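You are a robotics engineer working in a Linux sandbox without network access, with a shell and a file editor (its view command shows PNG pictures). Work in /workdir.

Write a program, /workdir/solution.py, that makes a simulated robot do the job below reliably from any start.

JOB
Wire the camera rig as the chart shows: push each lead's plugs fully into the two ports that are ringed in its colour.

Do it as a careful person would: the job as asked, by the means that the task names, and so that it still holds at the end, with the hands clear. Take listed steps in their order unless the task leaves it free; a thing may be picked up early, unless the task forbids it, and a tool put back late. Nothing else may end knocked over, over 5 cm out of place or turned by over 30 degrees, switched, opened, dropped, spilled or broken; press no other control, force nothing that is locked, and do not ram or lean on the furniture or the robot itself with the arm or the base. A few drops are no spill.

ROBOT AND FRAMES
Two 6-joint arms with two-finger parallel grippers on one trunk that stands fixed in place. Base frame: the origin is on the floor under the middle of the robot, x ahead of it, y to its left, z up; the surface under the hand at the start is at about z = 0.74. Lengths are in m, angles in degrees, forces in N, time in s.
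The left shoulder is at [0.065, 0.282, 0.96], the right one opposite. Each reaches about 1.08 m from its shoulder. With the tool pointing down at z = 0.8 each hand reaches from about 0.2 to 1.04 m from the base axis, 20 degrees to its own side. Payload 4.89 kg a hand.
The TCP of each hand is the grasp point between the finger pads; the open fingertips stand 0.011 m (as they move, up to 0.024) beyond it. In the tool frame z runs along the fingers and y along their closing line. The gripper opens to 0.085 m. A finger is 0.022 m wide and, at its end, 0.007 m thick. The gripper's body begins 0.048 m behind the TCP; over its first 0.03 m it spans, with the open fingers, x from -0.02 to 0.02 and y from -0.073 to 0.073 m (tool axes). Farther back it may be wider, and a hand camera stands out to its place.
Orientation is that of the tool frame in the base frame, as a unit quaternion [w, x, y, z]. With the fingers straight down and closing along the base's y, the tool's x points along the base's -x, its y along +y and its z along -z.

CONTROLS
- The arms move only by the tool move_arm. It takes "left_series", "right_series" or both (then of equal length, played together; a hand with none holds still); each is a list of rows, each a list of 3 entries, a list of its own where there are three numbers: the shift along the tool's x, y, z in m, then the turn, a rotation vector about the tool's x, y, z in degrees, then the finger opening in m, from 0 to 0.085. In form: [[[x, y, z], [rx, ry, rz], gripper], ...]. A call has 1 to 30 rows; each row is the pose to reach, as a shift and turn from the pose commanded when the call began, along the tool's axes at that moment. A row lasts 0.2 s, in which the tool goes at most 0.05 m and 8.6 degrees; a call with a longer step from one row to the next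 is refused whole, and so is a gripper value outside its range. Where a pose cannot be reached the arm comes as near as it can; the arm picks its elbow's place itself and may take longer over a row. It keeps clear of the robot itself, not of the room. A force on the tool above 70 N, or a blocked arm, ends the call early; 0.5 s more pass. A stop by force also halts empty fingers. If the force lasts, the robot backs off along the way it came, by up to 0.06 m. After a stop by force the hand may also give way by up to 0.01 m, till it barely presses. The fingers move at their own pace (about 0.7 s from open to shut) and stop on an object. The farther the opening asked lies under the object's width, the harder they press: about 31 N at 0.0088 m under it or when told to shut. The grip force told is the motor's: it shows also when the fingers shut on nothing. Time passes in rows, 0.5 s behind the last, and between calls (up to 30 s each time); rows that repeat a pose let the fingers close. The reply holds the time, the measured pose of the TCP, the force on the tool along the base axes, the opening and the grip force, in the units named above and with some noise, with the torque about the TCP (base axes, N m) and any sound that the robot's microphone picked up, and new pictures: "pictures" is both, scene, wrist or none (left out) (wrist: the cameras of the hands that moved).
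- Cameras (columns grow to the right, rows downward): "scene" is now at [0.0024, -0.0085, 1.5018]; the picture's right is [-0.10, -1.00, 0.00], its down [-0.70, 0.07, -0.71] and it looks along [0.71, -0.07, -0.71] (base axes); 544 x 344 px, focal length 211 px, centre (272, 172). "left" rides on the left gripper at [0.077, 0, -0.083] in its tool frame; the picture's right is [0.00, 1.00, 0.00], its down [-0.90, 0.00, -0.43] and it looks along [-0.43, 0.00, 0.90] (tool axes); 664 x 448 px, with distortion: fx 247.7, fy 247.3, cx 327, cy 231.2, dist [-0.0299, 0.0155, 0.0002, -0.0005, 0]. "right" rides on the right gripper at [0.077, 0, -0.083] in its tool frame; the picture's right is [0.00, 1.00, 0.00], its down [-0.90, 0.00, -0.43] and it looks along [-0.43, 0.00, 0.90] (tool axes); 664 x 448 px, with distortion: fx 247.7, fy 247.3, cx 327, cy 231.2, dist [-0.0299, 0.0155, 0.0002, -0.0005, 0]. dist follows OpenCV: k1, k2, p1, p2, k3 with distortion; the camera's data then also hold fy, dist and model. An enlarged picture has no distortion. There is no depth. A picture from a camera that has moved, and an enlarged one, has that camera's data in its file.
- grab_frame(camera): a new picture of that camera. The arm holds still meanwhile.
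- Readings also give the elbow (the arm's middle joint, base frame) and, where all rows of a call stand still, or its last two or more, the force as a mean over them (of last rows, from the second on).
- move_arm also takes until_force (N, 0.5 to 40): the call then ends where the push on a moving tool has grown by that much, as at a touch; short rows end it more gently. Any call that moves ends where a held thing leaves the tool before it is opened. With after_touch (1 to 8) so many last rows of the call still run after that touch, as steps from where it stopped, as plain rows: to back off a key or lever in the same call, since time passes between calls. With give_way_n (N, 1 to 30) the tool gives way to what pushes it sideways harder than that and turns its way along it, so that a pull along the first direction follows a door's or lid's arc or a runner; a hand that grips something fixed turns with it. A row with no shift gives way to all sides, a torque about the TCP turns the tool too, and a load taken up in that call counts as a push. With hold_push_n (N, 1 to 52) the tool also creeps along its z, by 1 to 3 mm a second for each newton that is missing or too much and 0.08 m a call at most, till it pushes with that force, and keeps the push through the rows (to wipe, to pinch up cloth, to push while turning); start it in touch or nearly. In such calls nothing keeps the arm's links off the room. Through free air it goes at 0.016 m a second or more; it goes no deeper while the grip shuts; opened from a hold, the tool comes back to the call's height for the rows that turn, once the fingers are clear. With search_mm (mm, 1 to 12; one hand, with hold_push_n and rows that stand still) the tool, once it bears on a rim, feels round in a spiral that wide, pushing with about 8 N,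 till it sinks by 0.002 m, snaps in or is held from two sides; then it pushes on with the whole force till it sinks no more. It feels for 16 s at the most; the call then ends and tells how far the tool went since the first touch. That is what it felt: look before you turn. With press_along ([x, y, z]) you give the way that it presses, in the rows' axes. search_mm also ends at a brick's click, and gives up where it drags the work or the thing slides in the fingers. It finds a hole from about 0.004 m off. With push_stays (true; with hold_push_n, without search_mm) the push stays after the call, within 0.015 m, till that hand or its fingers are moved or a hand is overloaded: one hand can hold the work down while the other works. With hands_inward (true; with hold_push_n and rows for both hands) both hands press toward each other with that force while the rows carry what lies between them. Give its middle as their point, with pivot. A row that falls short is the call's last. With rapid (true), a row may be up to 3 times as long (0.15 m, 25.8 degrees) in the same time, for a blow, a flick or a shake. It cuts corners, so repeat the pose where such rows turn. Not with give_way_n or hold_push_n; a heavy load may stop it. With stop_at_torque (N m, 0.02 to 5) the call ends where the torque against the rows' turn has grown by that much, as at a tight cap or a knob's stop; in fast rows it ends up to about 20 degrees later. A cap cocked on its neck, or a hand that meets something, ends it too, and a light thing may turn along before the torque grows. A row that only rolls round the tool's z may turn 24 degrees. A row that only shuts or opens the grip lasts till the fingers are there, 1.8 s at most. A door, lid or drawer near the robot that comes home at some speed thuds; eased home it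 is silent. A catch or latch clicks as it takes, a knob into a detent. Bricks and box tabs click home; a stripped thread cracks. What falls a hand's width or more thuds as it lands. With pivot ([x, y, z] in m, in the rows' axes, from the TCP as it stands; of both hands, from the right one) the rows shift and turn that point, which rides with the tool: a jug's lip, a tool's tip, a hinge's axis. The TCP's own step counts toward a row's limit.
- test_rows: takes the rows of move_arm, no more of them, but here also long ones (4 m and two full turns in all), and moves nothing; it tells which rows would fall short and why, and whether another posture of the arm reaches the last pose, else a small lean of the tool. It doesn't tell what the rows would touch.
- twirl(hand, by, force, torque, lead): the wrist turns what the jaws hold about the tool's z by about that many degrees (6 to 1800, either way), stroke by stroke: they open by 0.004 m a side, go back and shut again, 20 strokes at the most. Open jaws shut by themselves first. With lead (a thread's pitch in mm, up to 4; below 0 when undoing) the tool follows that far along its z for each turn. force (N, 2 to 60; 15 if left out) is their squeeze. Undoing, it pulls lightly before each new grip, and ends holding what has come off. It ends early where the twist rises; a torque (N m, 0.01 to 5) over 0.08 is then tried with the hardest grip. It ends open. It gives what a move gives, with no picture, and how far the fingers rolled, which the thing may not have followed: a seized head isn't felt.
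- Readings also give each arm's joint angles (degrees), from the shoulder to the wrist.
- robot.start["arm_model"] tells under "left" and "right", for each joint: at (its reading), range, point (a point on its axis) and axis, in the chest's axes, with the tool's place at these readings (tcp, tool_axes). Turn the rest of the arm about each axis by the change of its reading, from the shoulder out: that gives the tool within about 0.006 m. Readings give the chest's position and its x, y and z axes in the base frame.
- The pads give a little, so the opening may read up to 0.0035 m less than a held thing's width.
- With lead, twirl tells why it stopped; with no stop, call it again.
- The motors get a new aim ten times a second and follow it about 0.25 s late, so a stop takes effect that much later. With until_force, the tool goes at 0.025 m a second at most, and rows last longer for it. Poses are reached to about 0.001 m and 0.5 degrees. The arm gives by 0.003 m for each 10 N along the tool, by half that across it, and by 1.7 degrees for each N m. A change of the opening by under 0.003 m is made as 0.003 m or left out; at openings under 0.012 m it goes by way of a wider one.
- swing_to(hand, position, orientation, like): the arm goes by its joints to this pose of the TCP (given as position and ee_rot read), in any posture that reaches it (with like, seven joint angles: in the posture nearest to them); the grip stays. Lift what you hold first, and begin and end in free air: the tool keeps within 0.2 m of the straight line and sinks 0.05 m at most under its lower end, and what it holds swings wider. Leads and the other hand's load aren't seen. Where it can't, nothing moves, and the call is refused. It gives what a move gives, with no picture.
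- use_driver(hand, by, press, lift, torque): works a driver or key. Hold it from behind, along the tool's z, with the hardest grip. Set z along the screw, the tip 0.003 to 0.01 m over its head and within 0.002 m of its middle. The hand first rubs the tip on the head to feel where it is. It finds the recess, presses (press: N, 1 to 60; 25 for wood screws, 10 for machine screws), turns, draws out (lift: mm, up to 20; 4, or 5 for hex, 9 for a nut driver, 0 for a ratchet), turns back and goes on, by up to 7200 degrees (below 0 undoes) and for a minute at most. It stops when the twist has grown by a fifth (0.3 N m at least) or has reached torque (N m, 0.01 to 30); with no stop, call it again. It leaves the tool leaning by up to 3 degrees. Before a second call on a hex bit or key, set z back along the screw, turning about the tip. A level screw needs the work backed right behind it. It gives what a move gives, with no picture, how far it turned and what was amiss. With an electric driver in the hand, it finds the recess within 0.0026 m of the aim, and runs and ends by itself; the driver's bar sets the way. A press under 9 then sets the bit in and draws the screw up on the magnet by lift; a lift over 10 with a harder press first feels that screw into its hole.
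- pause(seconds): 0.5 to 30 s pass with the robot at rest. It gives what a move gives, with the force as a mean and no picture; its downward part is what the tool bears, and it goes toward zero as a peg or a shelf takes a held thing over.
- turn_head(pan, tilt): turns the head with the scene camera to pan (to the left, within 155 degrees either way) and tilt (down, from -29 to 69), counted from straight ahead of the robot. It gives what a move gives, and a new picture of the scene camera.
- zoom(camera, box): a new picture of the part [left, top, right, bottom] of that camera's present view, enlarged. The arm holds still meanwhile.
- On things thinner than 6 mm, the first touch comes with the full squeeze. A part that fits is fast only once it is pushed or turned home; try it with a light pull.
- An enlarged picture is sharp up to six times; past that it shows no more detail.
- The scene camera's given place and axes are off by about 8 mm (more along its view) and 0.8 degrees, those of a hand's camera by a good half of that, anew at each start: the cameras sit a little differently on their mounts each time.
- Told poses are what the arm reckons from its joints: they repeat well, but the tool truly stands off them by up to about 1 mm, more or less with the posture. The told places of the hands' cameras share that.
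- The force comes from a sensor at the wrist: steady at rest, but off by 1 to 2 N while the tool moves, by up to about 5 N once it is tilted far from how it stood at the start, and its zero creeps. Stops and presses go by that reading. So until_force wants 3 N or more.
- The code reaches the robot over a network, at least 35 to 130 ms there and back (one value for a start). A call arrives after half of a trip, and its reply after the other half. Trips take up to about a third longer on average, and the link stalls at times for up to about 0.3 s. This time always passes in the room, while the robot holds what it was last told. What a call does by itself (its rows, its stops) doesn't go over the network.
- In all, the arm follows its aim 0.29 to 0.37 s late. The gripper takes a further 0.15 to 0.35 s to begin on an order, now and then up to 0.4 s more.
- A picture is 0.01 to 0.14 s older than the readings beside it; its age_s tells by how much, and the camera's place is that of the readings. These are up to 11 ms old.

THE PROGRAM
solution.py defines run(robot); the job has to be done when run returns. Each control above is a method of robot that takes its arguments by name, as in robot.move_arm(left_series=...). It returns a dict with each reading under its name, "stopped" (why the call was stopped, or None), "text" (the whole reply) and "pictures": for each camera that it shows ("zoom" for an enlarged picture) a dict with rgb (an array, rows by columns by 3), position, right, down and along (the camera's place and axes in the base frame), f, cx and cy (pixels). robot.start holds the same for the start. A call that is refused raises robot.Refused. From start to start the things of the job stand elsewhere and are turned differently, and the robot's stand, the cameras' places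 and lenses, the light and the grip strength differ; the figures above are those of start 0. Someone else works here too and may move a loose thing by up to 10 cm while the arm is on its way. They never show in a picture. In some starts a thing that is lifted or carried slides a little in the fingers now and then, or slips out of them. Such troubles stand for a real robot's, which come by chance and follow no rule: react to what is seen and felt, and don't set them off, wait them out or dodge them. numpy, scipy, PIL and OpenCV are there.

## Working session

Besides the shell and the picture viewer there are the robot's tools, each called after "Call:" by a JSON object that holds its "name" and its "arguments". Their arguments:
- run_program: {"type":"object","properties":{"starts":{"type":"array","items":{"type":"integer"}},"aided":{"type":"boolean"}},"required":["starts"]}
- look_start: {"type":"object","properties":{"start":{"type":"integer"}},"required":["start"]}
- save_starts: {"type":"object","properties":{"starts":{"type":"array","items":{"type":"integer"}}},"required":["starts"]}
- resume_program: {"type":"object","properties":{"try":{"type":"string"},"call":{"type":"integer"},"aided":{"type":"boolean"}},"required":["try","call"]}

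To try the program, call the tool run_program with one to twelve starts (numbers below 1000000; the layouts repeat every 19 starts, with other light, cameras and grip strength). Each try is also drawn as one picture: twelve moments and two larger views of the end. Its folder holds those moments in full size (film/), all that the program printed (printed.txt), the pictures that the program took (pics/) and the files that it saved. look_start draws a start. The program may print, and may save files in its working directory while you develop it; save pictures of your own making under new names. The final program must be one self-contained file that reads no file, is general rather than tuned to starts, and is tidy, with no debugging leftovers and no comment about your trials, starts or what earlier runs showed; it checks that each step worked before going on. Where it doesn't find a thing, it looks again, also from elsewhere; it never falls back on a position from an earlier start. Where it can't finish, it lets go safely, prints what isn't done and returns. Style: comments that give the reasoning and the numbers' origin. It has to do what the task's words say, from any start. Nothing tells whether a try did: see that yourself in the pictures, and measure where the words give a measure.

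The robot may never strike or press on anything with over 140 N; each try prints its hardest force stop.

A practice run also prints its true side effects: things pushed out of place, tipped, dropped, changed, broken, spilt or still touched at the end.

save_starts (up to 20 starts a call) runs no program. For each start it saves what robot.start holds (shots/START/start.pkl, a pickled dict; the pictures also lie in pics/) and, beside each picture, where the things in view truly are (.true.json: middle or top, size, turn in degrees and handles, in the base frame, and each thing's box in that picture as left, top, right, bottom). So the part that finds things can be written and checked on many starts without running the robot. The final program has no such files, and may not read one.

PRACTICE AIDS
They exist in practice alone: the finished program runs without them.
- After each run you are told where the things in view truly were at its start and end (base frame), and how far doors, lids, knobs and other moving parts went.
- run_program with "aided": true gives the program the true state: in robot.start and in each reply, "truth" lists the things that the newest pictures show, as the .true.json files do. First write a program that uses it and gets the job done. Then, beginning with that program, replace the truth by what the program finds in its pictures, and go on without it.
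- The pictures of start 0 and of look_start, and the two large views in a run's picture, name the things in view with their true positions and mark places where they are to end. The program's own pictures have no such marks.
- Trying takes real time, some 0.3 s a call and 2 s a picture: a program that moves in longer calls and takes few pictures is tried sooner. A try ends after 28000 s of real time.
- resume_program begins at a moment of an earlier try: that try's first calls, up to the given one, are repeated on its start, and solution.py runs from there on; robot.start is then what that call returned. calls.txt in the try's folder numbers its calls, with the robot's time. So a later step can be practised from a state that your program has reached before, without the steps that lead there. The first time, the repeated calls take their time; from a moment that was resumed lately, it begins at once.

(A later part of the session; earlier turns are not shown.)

View /workdir/dev/m1.png

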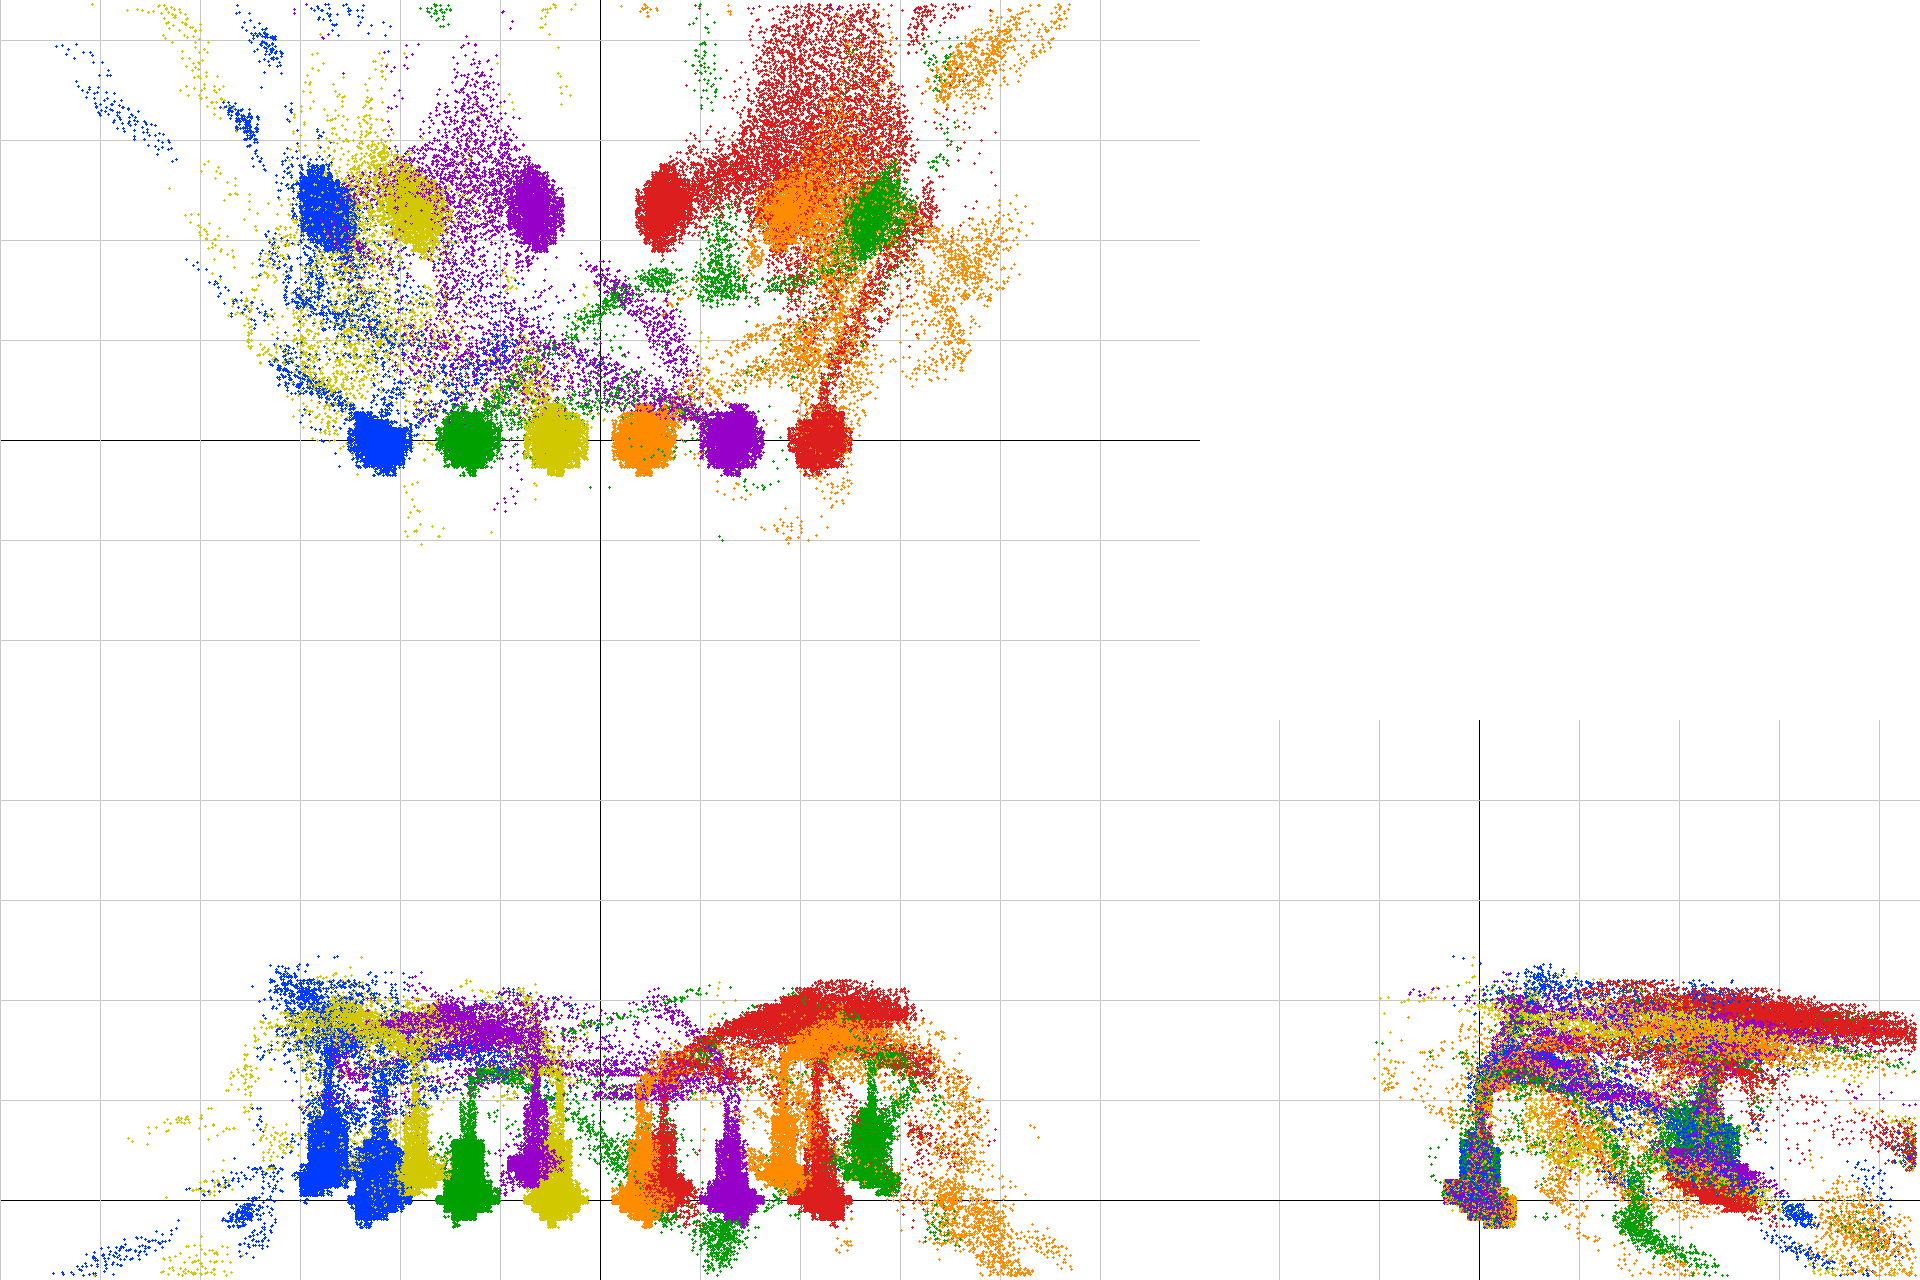

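```bash
cd /workdir && wc -l src/*.py && cat src/a_head.py src/c_motion.py
```

```text
  155 src/a_head.py
  556 src/b_vision.py
  293 src/c_motion.py
  525 src/d_job.py
  152 src/e_run.py
 1681 total
"""Wire the camera rig: each lead goes into the two ports that are ringed in its colour.

The plugs lie flat and the ports face up, so a plug is taken by a corner of the pads with the
tool leaning about 45 degrees one way, and pushed in with the tool leaning as much the other way.
Such a grip lets the plug swivel under a side load of 2 to 3 N. That rules out feeling for the
hole, so the plug is aimed by sight: the holding hand's camera and the idle hand's camera, a
quarter turn apart, both see the plug and the rings, and so tell where the one is over the other.

The back row (the devices) is wired first and the front row (the hub) last, because the hand
reaches over the hub to get at the devices.

Lengths are in m, angles in degrees, forces in N.
"""
import itertools

import cv2
import numpy as np
from scipy.optimize import least_squares
from scipy.spatial.transform import Rotation
from scipy.stats import theilslopes

# The teal mat's red, green and blue in a picture without a colour cast. It serves as a grey card.
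MAT_COLOUR = np.array([0.708, 1.0, 0.946])

# Hue range and least saturation of each colour. With the cast taken out, the hues lie at about 5,
# 23, 46, 128, 222 and 276; glare takes orange up to 32 and yellow up to 60. The beige trays
# (saturation 0.25) and the mat (hue 171) set the limits for yellow and for green.
COLOURS = {
    "red": (-14, 13, 0.48),
    "orange": (14, 35, 0.50),
    "yellow": (37, 66, 0.48),
    "green": (95, 149, 0.33),
    "blue": (207, 243, 0.40),
    "purple": (252, 310, 0.30),
}
MAT = (150, 200, 0.15)

# The plugs, as measured in enlarged pictures: width and thickness of the body (equal where it is
# round), width and length of the metal tip. Behind the body a boot tapers to the cord.
PLUGS = {
    "blue": (0.016, 0.012, 0.012, 0.009),
    "green": (0.016, 0.012, 0.012, 0.009),
    "yellow": (0.012, 0.012, 0.0035, 0.014),
    "orange": (0.012, 0.012, 0.0035, 0.014),
    "purple": (0.012, 0.012, 0.0055, 0.010),
    "red": (0.012, 0.012, 0.0055, 0.010),
}
BODY = 0.027
BOOT = 0.010

# The rig, as measured in pictures, in its own frame: origin amid the hub's rings, x toward the
# devices, y along the hub. The ports themselves are measured anew at each start.
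RING_RADIUS = 0.015
HUB_HEIGHT = 0.0405                                        # of the hub's top over the table
RIG_BOXES = np.array([
    [[-0.041, -0.164, -0.05], [0.142, 0.164, -0.028]],     # plate
    [[-0.031, -0.132, -0.05], [0.019, 0.132, 0.0]],        # hub
    [[0.084, -0.158, -0.05], [0.132, 0.158, 0.012]],       # devices
    [[0.076, 0.005, -0.05], [0.132, 0.058, 0.018]],        # lamp
    [[0.064, 0.098, -0.05], [0.132, 0.130, 0.008]],        # lenses
    [[0.064, -0.130, -0.05], [0.132, -0.098, 0.008]],
])
CHART_FOOT = 0.165      # the chart stands no nearer than this behind the hub's rings,
CHART_LEAN = 0.33       # leans back by this much for each m of height
CHART_HEIGHT = 0.27     # and is this high

# The far corner of a nearly shut pad in the tool frame (half a finger's width, and the 0.024 m
# that the tips stand beyond the TCP), and how far behind the body's face the pads take a plug:
# from 0.016 m on, the pads' other corner stays off the port's face.
PAD_X, PAD_Z = 0.011, 0.0235
GRIP_BACK = 0.019
FULLY_OPEN = 0.085

RIM_HEIGHT = 0.012      # of the trays' rims over the table, as measured; their floors lie at 0.004
TABLE_GUESS = 0.74      # from the task; serves only until the rings are measured
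UP = np.array([0.0, 0.0, 1.0])
TOOL_DOWN = np.diag([-1.0, 1.0, -1.0])


class Setback(Exception):
    """A step did not work; the message says what was seen or felt."""


# ---------------------------------------------------------------- geometry

def unit(v):
    return v / np.linalg.norm(v, axis=-1, keepdims=True)


def turn(axis, degrees):
    return cv2.Rodrigues(np.asarray(axis, float) * np.radians(degrees))[0]


def heading(v):
    return np.degrees(np.arctan2(v[1], v[0]))


def tool_axes(yaw, lean):
    """The tool pointing down, leant toward +x by `lean`, then turned about the vertical."""
    return turn(UP, yaw) @ turn([0, 1, 0], -lean) @ TOOL_DOWN


class Pose:
    """A rigid placement: position p and axes R (as columns)."""

    def __init__(self, p=(0.0, 0.0, 0.0), R=np.eye(3)):
        self.p, self.R = np.array(p, float), np.array(R, float)

    @staticmethod
    def of(step):
        """From a shift and a rotation vector in radians."""
        return Pose(step[:3], cv2.Rodrigues(np.array(step[3:6], float))[0])

    def __matmul__(self, other):
        return Pose(self.p + self.R @ other.p, self.R @ other.R)

    def inverse(self):
        return Pose(-self.R.T @ self.p, self.R.T)

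    def place(self, points):
        return np.asarray(points) @ self.R.T + self.p

    def local(self, points):
        return (np.asarray(points) - self.p) @ self.R

    def shifted(self, shift):
        return Pose(self.p + shift, self.R)

    def step_to(self, other):
        """The shift and rotation vector, in this pose's axes, that lead to the other pose."""
        return np.r_[self.local(other.p), Rotation.from_matrix(self.R.T @ other.R).as_rotvec()]

    def gap_to(self, other):
        """Distance and angle to the other pose."""
        step = self.step_to(other)
        return np.linalg.norm(step[:3]), np.degrees(np.linalg.norm(step[3:]))

    def toward(self, other, share):
        return self @ Pose.of(self.step_to(other) * share)


def box_distance(points, low, high):
    """Signed distance of points from a box that lies along the axes."""
    beyond = np.maximum(low - points, points - high)
    return np.linalg.norm(np.maximum(beyond, 0), axis=-1) + np.minimum(beyond.max(-1), 0)


def circle(radius, count):
    angles = np.arange(count) * 2 * np.pi / count
    return radius * np.c_[np.cos(angles), np.sin(angles), np.zeros(count)]


def around(point, reach):
    """The corners of a box that reaches so far from a point."""
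    return point + reach * np.array(list(itertools.product((-1, 1), repeat=3)))


# ---------------------------------------------------------------- arms and room

class Arm:
    """Reach and bulk of one arm, elbow up and wrist as at the start, from the robot's model."""

    def __init__(self, side, reading):
        model = reading["arm_model"][side]
        points = np.array(model["point"]) + reading["chest position"]
        across, roll = np.array(model["axis"])[[1, 6]]
        wrist = points[6] + roll * ((points[5] - points[6]) @ roll)
        self.base = points[0]
        self.upper = np.linalg.norm(np.cross(points[3] - points[1], across))
        self.fore = np.linalg.norm(np.cross(points[4] - points[3], across))
        self.offset = (wrist - self.base) @ across
        self.link = np.linalg.norm(wrist - points[5])
        self.hand = np.linalg.norm(np.add(model["tcp"], reading["chest position"]) - wrist)
        # A nearly straight arm follows badly, so the elbow keeps a bend of 18 degrees.
        self.span = abs(self.upper + self.fore * np.exp(1j * np.radians(18)))

    def balls(self, tool, gap):
        """Balls (x, y, z, radius) that fill hand, wrist and forearm; None if out of reach."""
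        wrist = tool.p - self.hand * tool.R[:, 2]
        out = wrist - self.base
        azimuth = np.arctan2(out[1], out[0]) - np.arcsin(self.offset / max(np.hypot(*out[:2]), 0.2))
        ahead = np.array([np.cos(azimuth), np.sin(azimuth), 0])
        across = np.array([-ahead[1], ahead[0], 0])
        link = np.cross(tool.R[:, 2], across)
        # The wrist keeps 20 degrees off its dead centre, and the last joint as far off its stop.
        if np.linalg.norm(link) < 0.34 or unit(link) @ tool.R[:, 0] > 0.9:
            return None
        knuckle = wrist - self.link * unit(link)
        end = knuckle - self.offset * across
        span = np.linalg.norm(end - self.base)
        if not 0.25 < span < self.span:
            return None
        rise = (np.arctan2(end[2] - self.base[2], (end - self.base) @ ahead)
                + np.arccos((self.upper ** 2 + span ** 2 - self.fore ** 2) / (2 * self.upper * span)))
        elbow = self.base + self.upper * (np.cos(rise) * ahead + np.sin(rise) * UP)
        joints = [wrist + 0.02 * unit(link), knuckle, (knuckle + end) / 2, end,
                  *(end + share * (elbow - end) for share in (0.2, 0.4, 0.6))]
        # The gripper, as the task gives it and as the other hand's camera shows it.
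        half, tip = gap / 2, PAD_Z - 0.0125 * (gap / FULLY_OPEN) ** 2
        pad = [[edge * (PAD_X - size), half + size, tip - up, size]
               for edge in (-1, 1) for up, size in ((0.004, 0.004), (0.015, 0.005), (0.027, 0.0065))]
        finger = np.array([*pad, [0, half + 0.012, tip - 0.045, 0.016],
                           [0, half / 2 + 0.030, -0.045, 0.020], [0, 0.052, -0.065, 0.021]])
        gripper = np.r_[finger, finger * [1, -1, 1, 1], [
            [0, 0, -0.075, 0.030], [0, 0, -0.125, 0.042], [0, 0, -0.18, 0.045],
            [0.08, 0, -0.098, 0.018], [0.05, 0, -0.115, 0.014]]]      # the last two: the camera
        return np.r_[np.c_[tool.place(gripper[:, :3]), gripper[:, 3]],
                     np.c_[joints, np.full(len(joints), 0.052)]]


class Room:
    """What the arms have to keep off: table, rig, standing plugs, chart and walls."""

    def __init__(self, rig):
        self.rig = rig
        self.frame = rig.pose           # chart and table stay where they are if the rig is moved
        self.sides = {}                 # by hand: a point of the table's side edge, and its normal

    def see_side(self, view, side):
        """Find the table's edge on that side, and take it for a wall unless the floor shows there."""
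        sign = 1 if side == "left" else -1
        along, out = np.arange(-0.15, 0.12, 0.01), np.arange(0.3, 1.0, 0.004)
        cells = np.stack(np.meshgrid(along, sign * out, [-HUB_HEIGHT], indexing="ij"), -1)[:, :, 0]
        pixels = view.project(self.frame.place(cells))
        mat, light = sample(view.mask("mat"), pixels) > 0.5, sample(view.hsv, pixels)[..., 2]
        mat = cv2.morphologyEx(mat.astype(np.uint8), cv2.MORPH_OPEN, np.ones((1, 5)))
        ends = np.array([(x, out[row > 0][-1]) for x, row in zip(along, mat) if row.any()])
        if len(ends) >= 8:
            slope, end = theilslopes(ends[:, 1], ends[:, 0])[:2]
            normal = unit(np.array([-np.clip(slope, -0.15, 0.15), sign, 0]))
            beyond = light[(out > end + 0.04) & view.shows(pixels)]
            note("side", side, end, len(beyond), np.median(beyond) / np.median(light[mat > 0]))  #DEV
            # The floor is darker than the mat, and a wall lighter.
            if len(beyond) < 20 or np.median(beyond) > 0.9 * np.median(light[mat > 0]):
                self.sides[side] = self.frame.place([0, sign * end, 0]), self.frame.R @ normal

    def clearance(self, balls, others=None):
        """The least distance of the balls from the room, and from other balls."""
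        points = balls[:, :3]
        standing = [self.rig.ports[key] + [[-0.008, -0.009, 0], [0.008, 0.009, BODY + BOOT + 0.005]]
                    for key in self.rig.plugged]
        boxes = np.array([*RIG_BOXES, *standing])
        on_rig = box_distance(self.rig.pose.local(points)[:, None], boxes[:, 0], boxes[:, 1]).min(1)
        level = self.frame.local(points) + HUB_HEIGHT * UP
        upright = level - np.outer(CHART_LEAN * level[:, 2], [1, 0, 0])
        chart = 0.95 * box_distance(upright, [CHART_FOOT, -0.28, -1], [1, 0.28, CHART_HEIGHT])
        walls = [(point - points) @ normal + 0.01 for point, normal in self.sides.values()]
        least = np.min(np.min([level[:, 2], on_rig, chart, *walls], 0) - balls[:, 3])
        if others is None:
            return least
        apart = np.linalg.norm(points[:, None] - others[:, :3], axis=2) - balls[:, 3:] - others[:, 3]
        return min(least, apart.min() - 0.02)


def spread(path, shift, angle):
    """Poses along a path of straight legs, no more than `shift` and `angle` apart."""
    poses = [path[0]]
    for start, end in zip(path, path[1:]):
        count = max(1, int(np.ceil(np.max(np.divide(start.gap_to(end), (shift, angle))))))
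        step = start.step_to(end)
        poses += [start @ Pose.of(step * (n + 1) / count) for n in range(count)]
    return poses


class Hand:
    """One hand: its readings, its camera, and the moves that take it round the room."""

    MARGIN = 0.012      # kept from the room on the way; the aim is cut short by less at corners

    def __init__(self, robot, side):
        self.robot, self.side = robot, side
        self.sign = 1 if side == "left" else -1
        self.arm = Arm(side, robot.start)
        self.read(robot.start)
        self.aim = self.pose                # rows count from the commanded pose, so it is kept
        self.opening = min(self.gap, FULLY_OPEN)
        self.mount = self.pose.inverse() @ camera_pose(robot.start["pictures"][side])
        self.mount_error = Pose()
        self.gains = colour_gains(robot.start["pictures"][side])
        self.plug = self.held = None        # what it holds, and that plug's pose in the tool frame
        self.room = self.other = None

    def read(self, reply):
        w, x, y, z = reply[self.side + "_ee_rot"]
        self.pose = Pose(reply[self.side + "_position"], Rotation.from_quat([x, y, z, w]).as_matrix())
        self.force = np.array(reply[self.side + "_wrist_force"])
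        self.gap = reply[self.side + "_finger_gap"]

    def send(self, poses, opening=None, **options):
        """One call with these poses as its rows."""
        self.opening = self.opening if opening is None else float(opening)
        steps = [self.aim.step_to(pose) for pose in poses]
        rows = [[step[:3].tolist(), np.degrees(step[3:]).tolist(), self.opening] for step in steps]
        try:
            reply = self.robot.move_arm(**{self.side + "_series": rows}, **options)
        except self.robot.Refused as refusal:
            raise Setback(f"a move was refused: {refusal}") from None
        self.read(reply)
        self.other.read(reply)
        self.cut_short = bool(reply["stopped"]) or "out of reach" in reply["text"]
        if "on the row's line" in reply["text"]:
            line = spread([self.aim, *poses], 0.0002, 1)
            self.aim = min(line, key=lambda pose: np.linalg.norm(pose.p - self.pose.p))
        else:
            self.aim = self.pose if self.cut_short else poses[-1]
        told(self, reply, poses)  #DEV
        return reply

    def follow(self, path, opening=None, speed=0.23, **options):
        """Go along the path with an even start and stop. True if the move ran to its end."""
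        ticks = 4                           # a row is made of up to this many fine steps
        fine = spread([self.aim, *path], speed * 0.2 / ticks, min(8.2, speed * 100) / ticks)
        ramp = [1, 2, 3] if speed < 0.1 else [2]
        while len(fine) > 1:
            count = min(len(fine) - 1, ticks * 20)
            sizes = []
            while sum(sizes) < count:
                ends = [ramp[n] for n in (len(sizes),) if n < len(ramp)]
                left = count - sum(sizes)
                ends += [size for n, size in enumerate(ramp) if left <= sum(ramp[:n + 1])]
                sizes.append(min(left, ticks, *ends))
            rows = [fine[n] for n in np.cumsum(sizes)]
            self.send(rows + rows[-1:] * (count == len(fine) - 1), opening, **options)
            if self.cut_short:
                return False
            fine = fine[count:]
        # The kept aim drifts off the commanded pose by about 1 mm a move. At rest in free air the
        # hand's pose tells where that is, to about as much, so the two are averaged.
        if "until_force" not in options:
            self.aim = self.aim.toward(self.pose, 0.5)
        return True

    def room_for(self, tool, gap):
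        """How far the bare arm would keep off the room in that pose; -1 if it is out of reach."""
        balls = self.arm.balls(tool, gap)
        return -1 if balls is None else self.room.clearance(balls)

    def clearance(self, tool, gap):
        """The same with what the hand holds, and off the other arm too."""
        balls = self.arm.balls(tool, gap)
        if balls is None:
            return -1
        if self.plug:
            along = np.outer([self.plug.tip - 0.003, -0.006, -0.014, -0.022, -0.033], UP)
            load = np.c_[(tool @ self.held).place(along), [0.004, 0.008, 0.008, 0.008, 0.004]]
            balls = np.r_[balls, load]
        return self.room.clearance(balls, self.other.arm.balls(self.other.pose, self.other.gap))

    def routes(self, goal):
        """Ways to the goal: straight, then ever higher, then round by the robot's side."""
        start = self.aim
        yield [goal]
        for back, rises in ((0, (0, 0.015, 0.03, 0.05, 0.08, 0.12)), (0.08, (0.03, 0.1)), (0.2, (0.1,))):
            for rise, share in itertools.product(rises, (0.35, 0)):
                level = max(start.p[2], goal.p[2]) + rise
                first, last = start.toward(goal, share), start.toward(goal, 0.7 if back else 1)
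                yield [pose.shifted([-back, 0, level - pose.p[2]]) for pose in (first, last)] + [goal]

    def route(self, goal, gap):
        """The first route that keeps the margin, or as much of it as its ends do."""
        at_start, at_goal = self.clearance(self.aim, gap), self.clearance(goal, gap)
        if at_goal < 0:
            return None

        def clear(pose, gain):
            allowed = min(at_end - 0.001 + gain * np.linalg.norm(pose.p - end.p)
                          for at_end, end in ((at_start, self.aim), (at_goal, goal)))
            return self.clearance(pose, gap) >= min(self.MARGIN, allowed)

        return next((path for gain in (0.2, 0) for path in self.routes(goal)
                     if all(clear(pose, gain) for pose in spread([self.aim, *path], 0.015, 5))), None)

    def move(self, path, opening=None):
        """Follow the path, and check that the hand still has its plug. True if it got there.

        With a plug it goes slowly, so that the cord does not fling the lead's other plug.
        """
        arrived = self.follow(path, opening, 0.09 if self.plug else 0.23)
        self.check_grip()
        return arrived

    def lost_plug(self):
        return self.plug and self.gap < self.plug.thickness - 0.003

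    def check_grip(self):
        if self.lost_plug():
            self.plug = None
            raise Setback("the plug slipped from the fingers")

    def go(self, goal, opening=None):
        """Go to the goal by a clear route; the other hand makes way if it has to."""
        if np.all(np.less(self.aim.gap_to(goal), (0.002, 1))):
            return
        for first in (True, False):
            path = self.route(goal, max(self.gap, self.opening, opening or 0))
            if path and self.move(path, opening):
                return
            if not (first and not self.other.plug and self.other.park()):
                raise Setback("the hand was stopped on its way" if path else "the hand has no clear way")

    def lower(self, goal):
        """Go down to the goal, or to a touch; gives how far above the goal the hand stands.

        What the arm now stands off its aim sideways is taken out on the way.
        """
        miss = (self.pose.p - self.aim.p) * [1, 1, 0]
        self.follow([goal.shifted(-miss)], speed=0.05, until_force=4)
        return self.pose.p[2] - goal.p[2]

    def ease_off(self):
        """Take the push off, by aiming for where the hand stands."""
        self.send([self.aim.toward(self.pose, 0.5), self.pose, self.pose])

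    def let_go(self, opening, away):
        """Open the fingers where they are, then move away by that shift."""
        self.send([self.aim], opening)
        self.plug = None
        self.follow([self.aim.shifted(away)])

    def home(self):
        """A pose high up and to the hand's own side, from which its camera sees the rig."""
        return Pose([0.49, self.room.frame.p[1] + self.sign * 0.22, 1.03], tool_axes(-self.sign * 35, 28))

    def park(self):
        """Go home if the hand is not there and the way is clear. True if it went."""
        path = self.aim.gap_to(self.home())[0] > 0.01 and self.route(self.home(), FULLY_OPEN)
        return bool(path) and self.follow(path, FULLY_OPEN)

    def viewpoint(self, target, yaw, lean, distance):
        """The tool pose from which the camera sees the target 8 degrees off its picture's middle,
        on the side away from the fingers."""
        axes = tool_axes(yaw, lean)
        sight = axes @ self.mount.R @ turn([1, 0, 0], 8)[:, 2]
        return Pose(target - distance * sight - axes @ self.mount.p, axes)

    def look(self, points=None):
        """An enlarged picture that takes in the points; without points, the whole picture."""
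        lens = self.robot.start["pictures"][self.side]
        size = np.array(lens["rgb"].shape[1::-1])
        low, high = np.zeros(2), size
        if points is not None:
            seen = (self.pose @ self.mount @ self.mount_error).local(points)
            uv = seen[:, :2] / np.maximum(seen[:, 2:], 0.01) * lens["f"] + [lens["cx"], lens["cy"]]
            half = size / 2 * np.clip(np.max(np.ptp(uv, axis=0) / size), 1 / 6, 1)  # sharp up to 6 times
            middle = np.clip((uv.min(0) + uv.max(0)) / 2, half, size - half)
            low, high = middle - half, middle + half
        reply = self.robot.zoom(camera=self.side, box=[int(round(v)) for v in (*low, *high)])
        return View(reply["pictures"]["zoom"], self.side, self.gains, self.mount_error)
```

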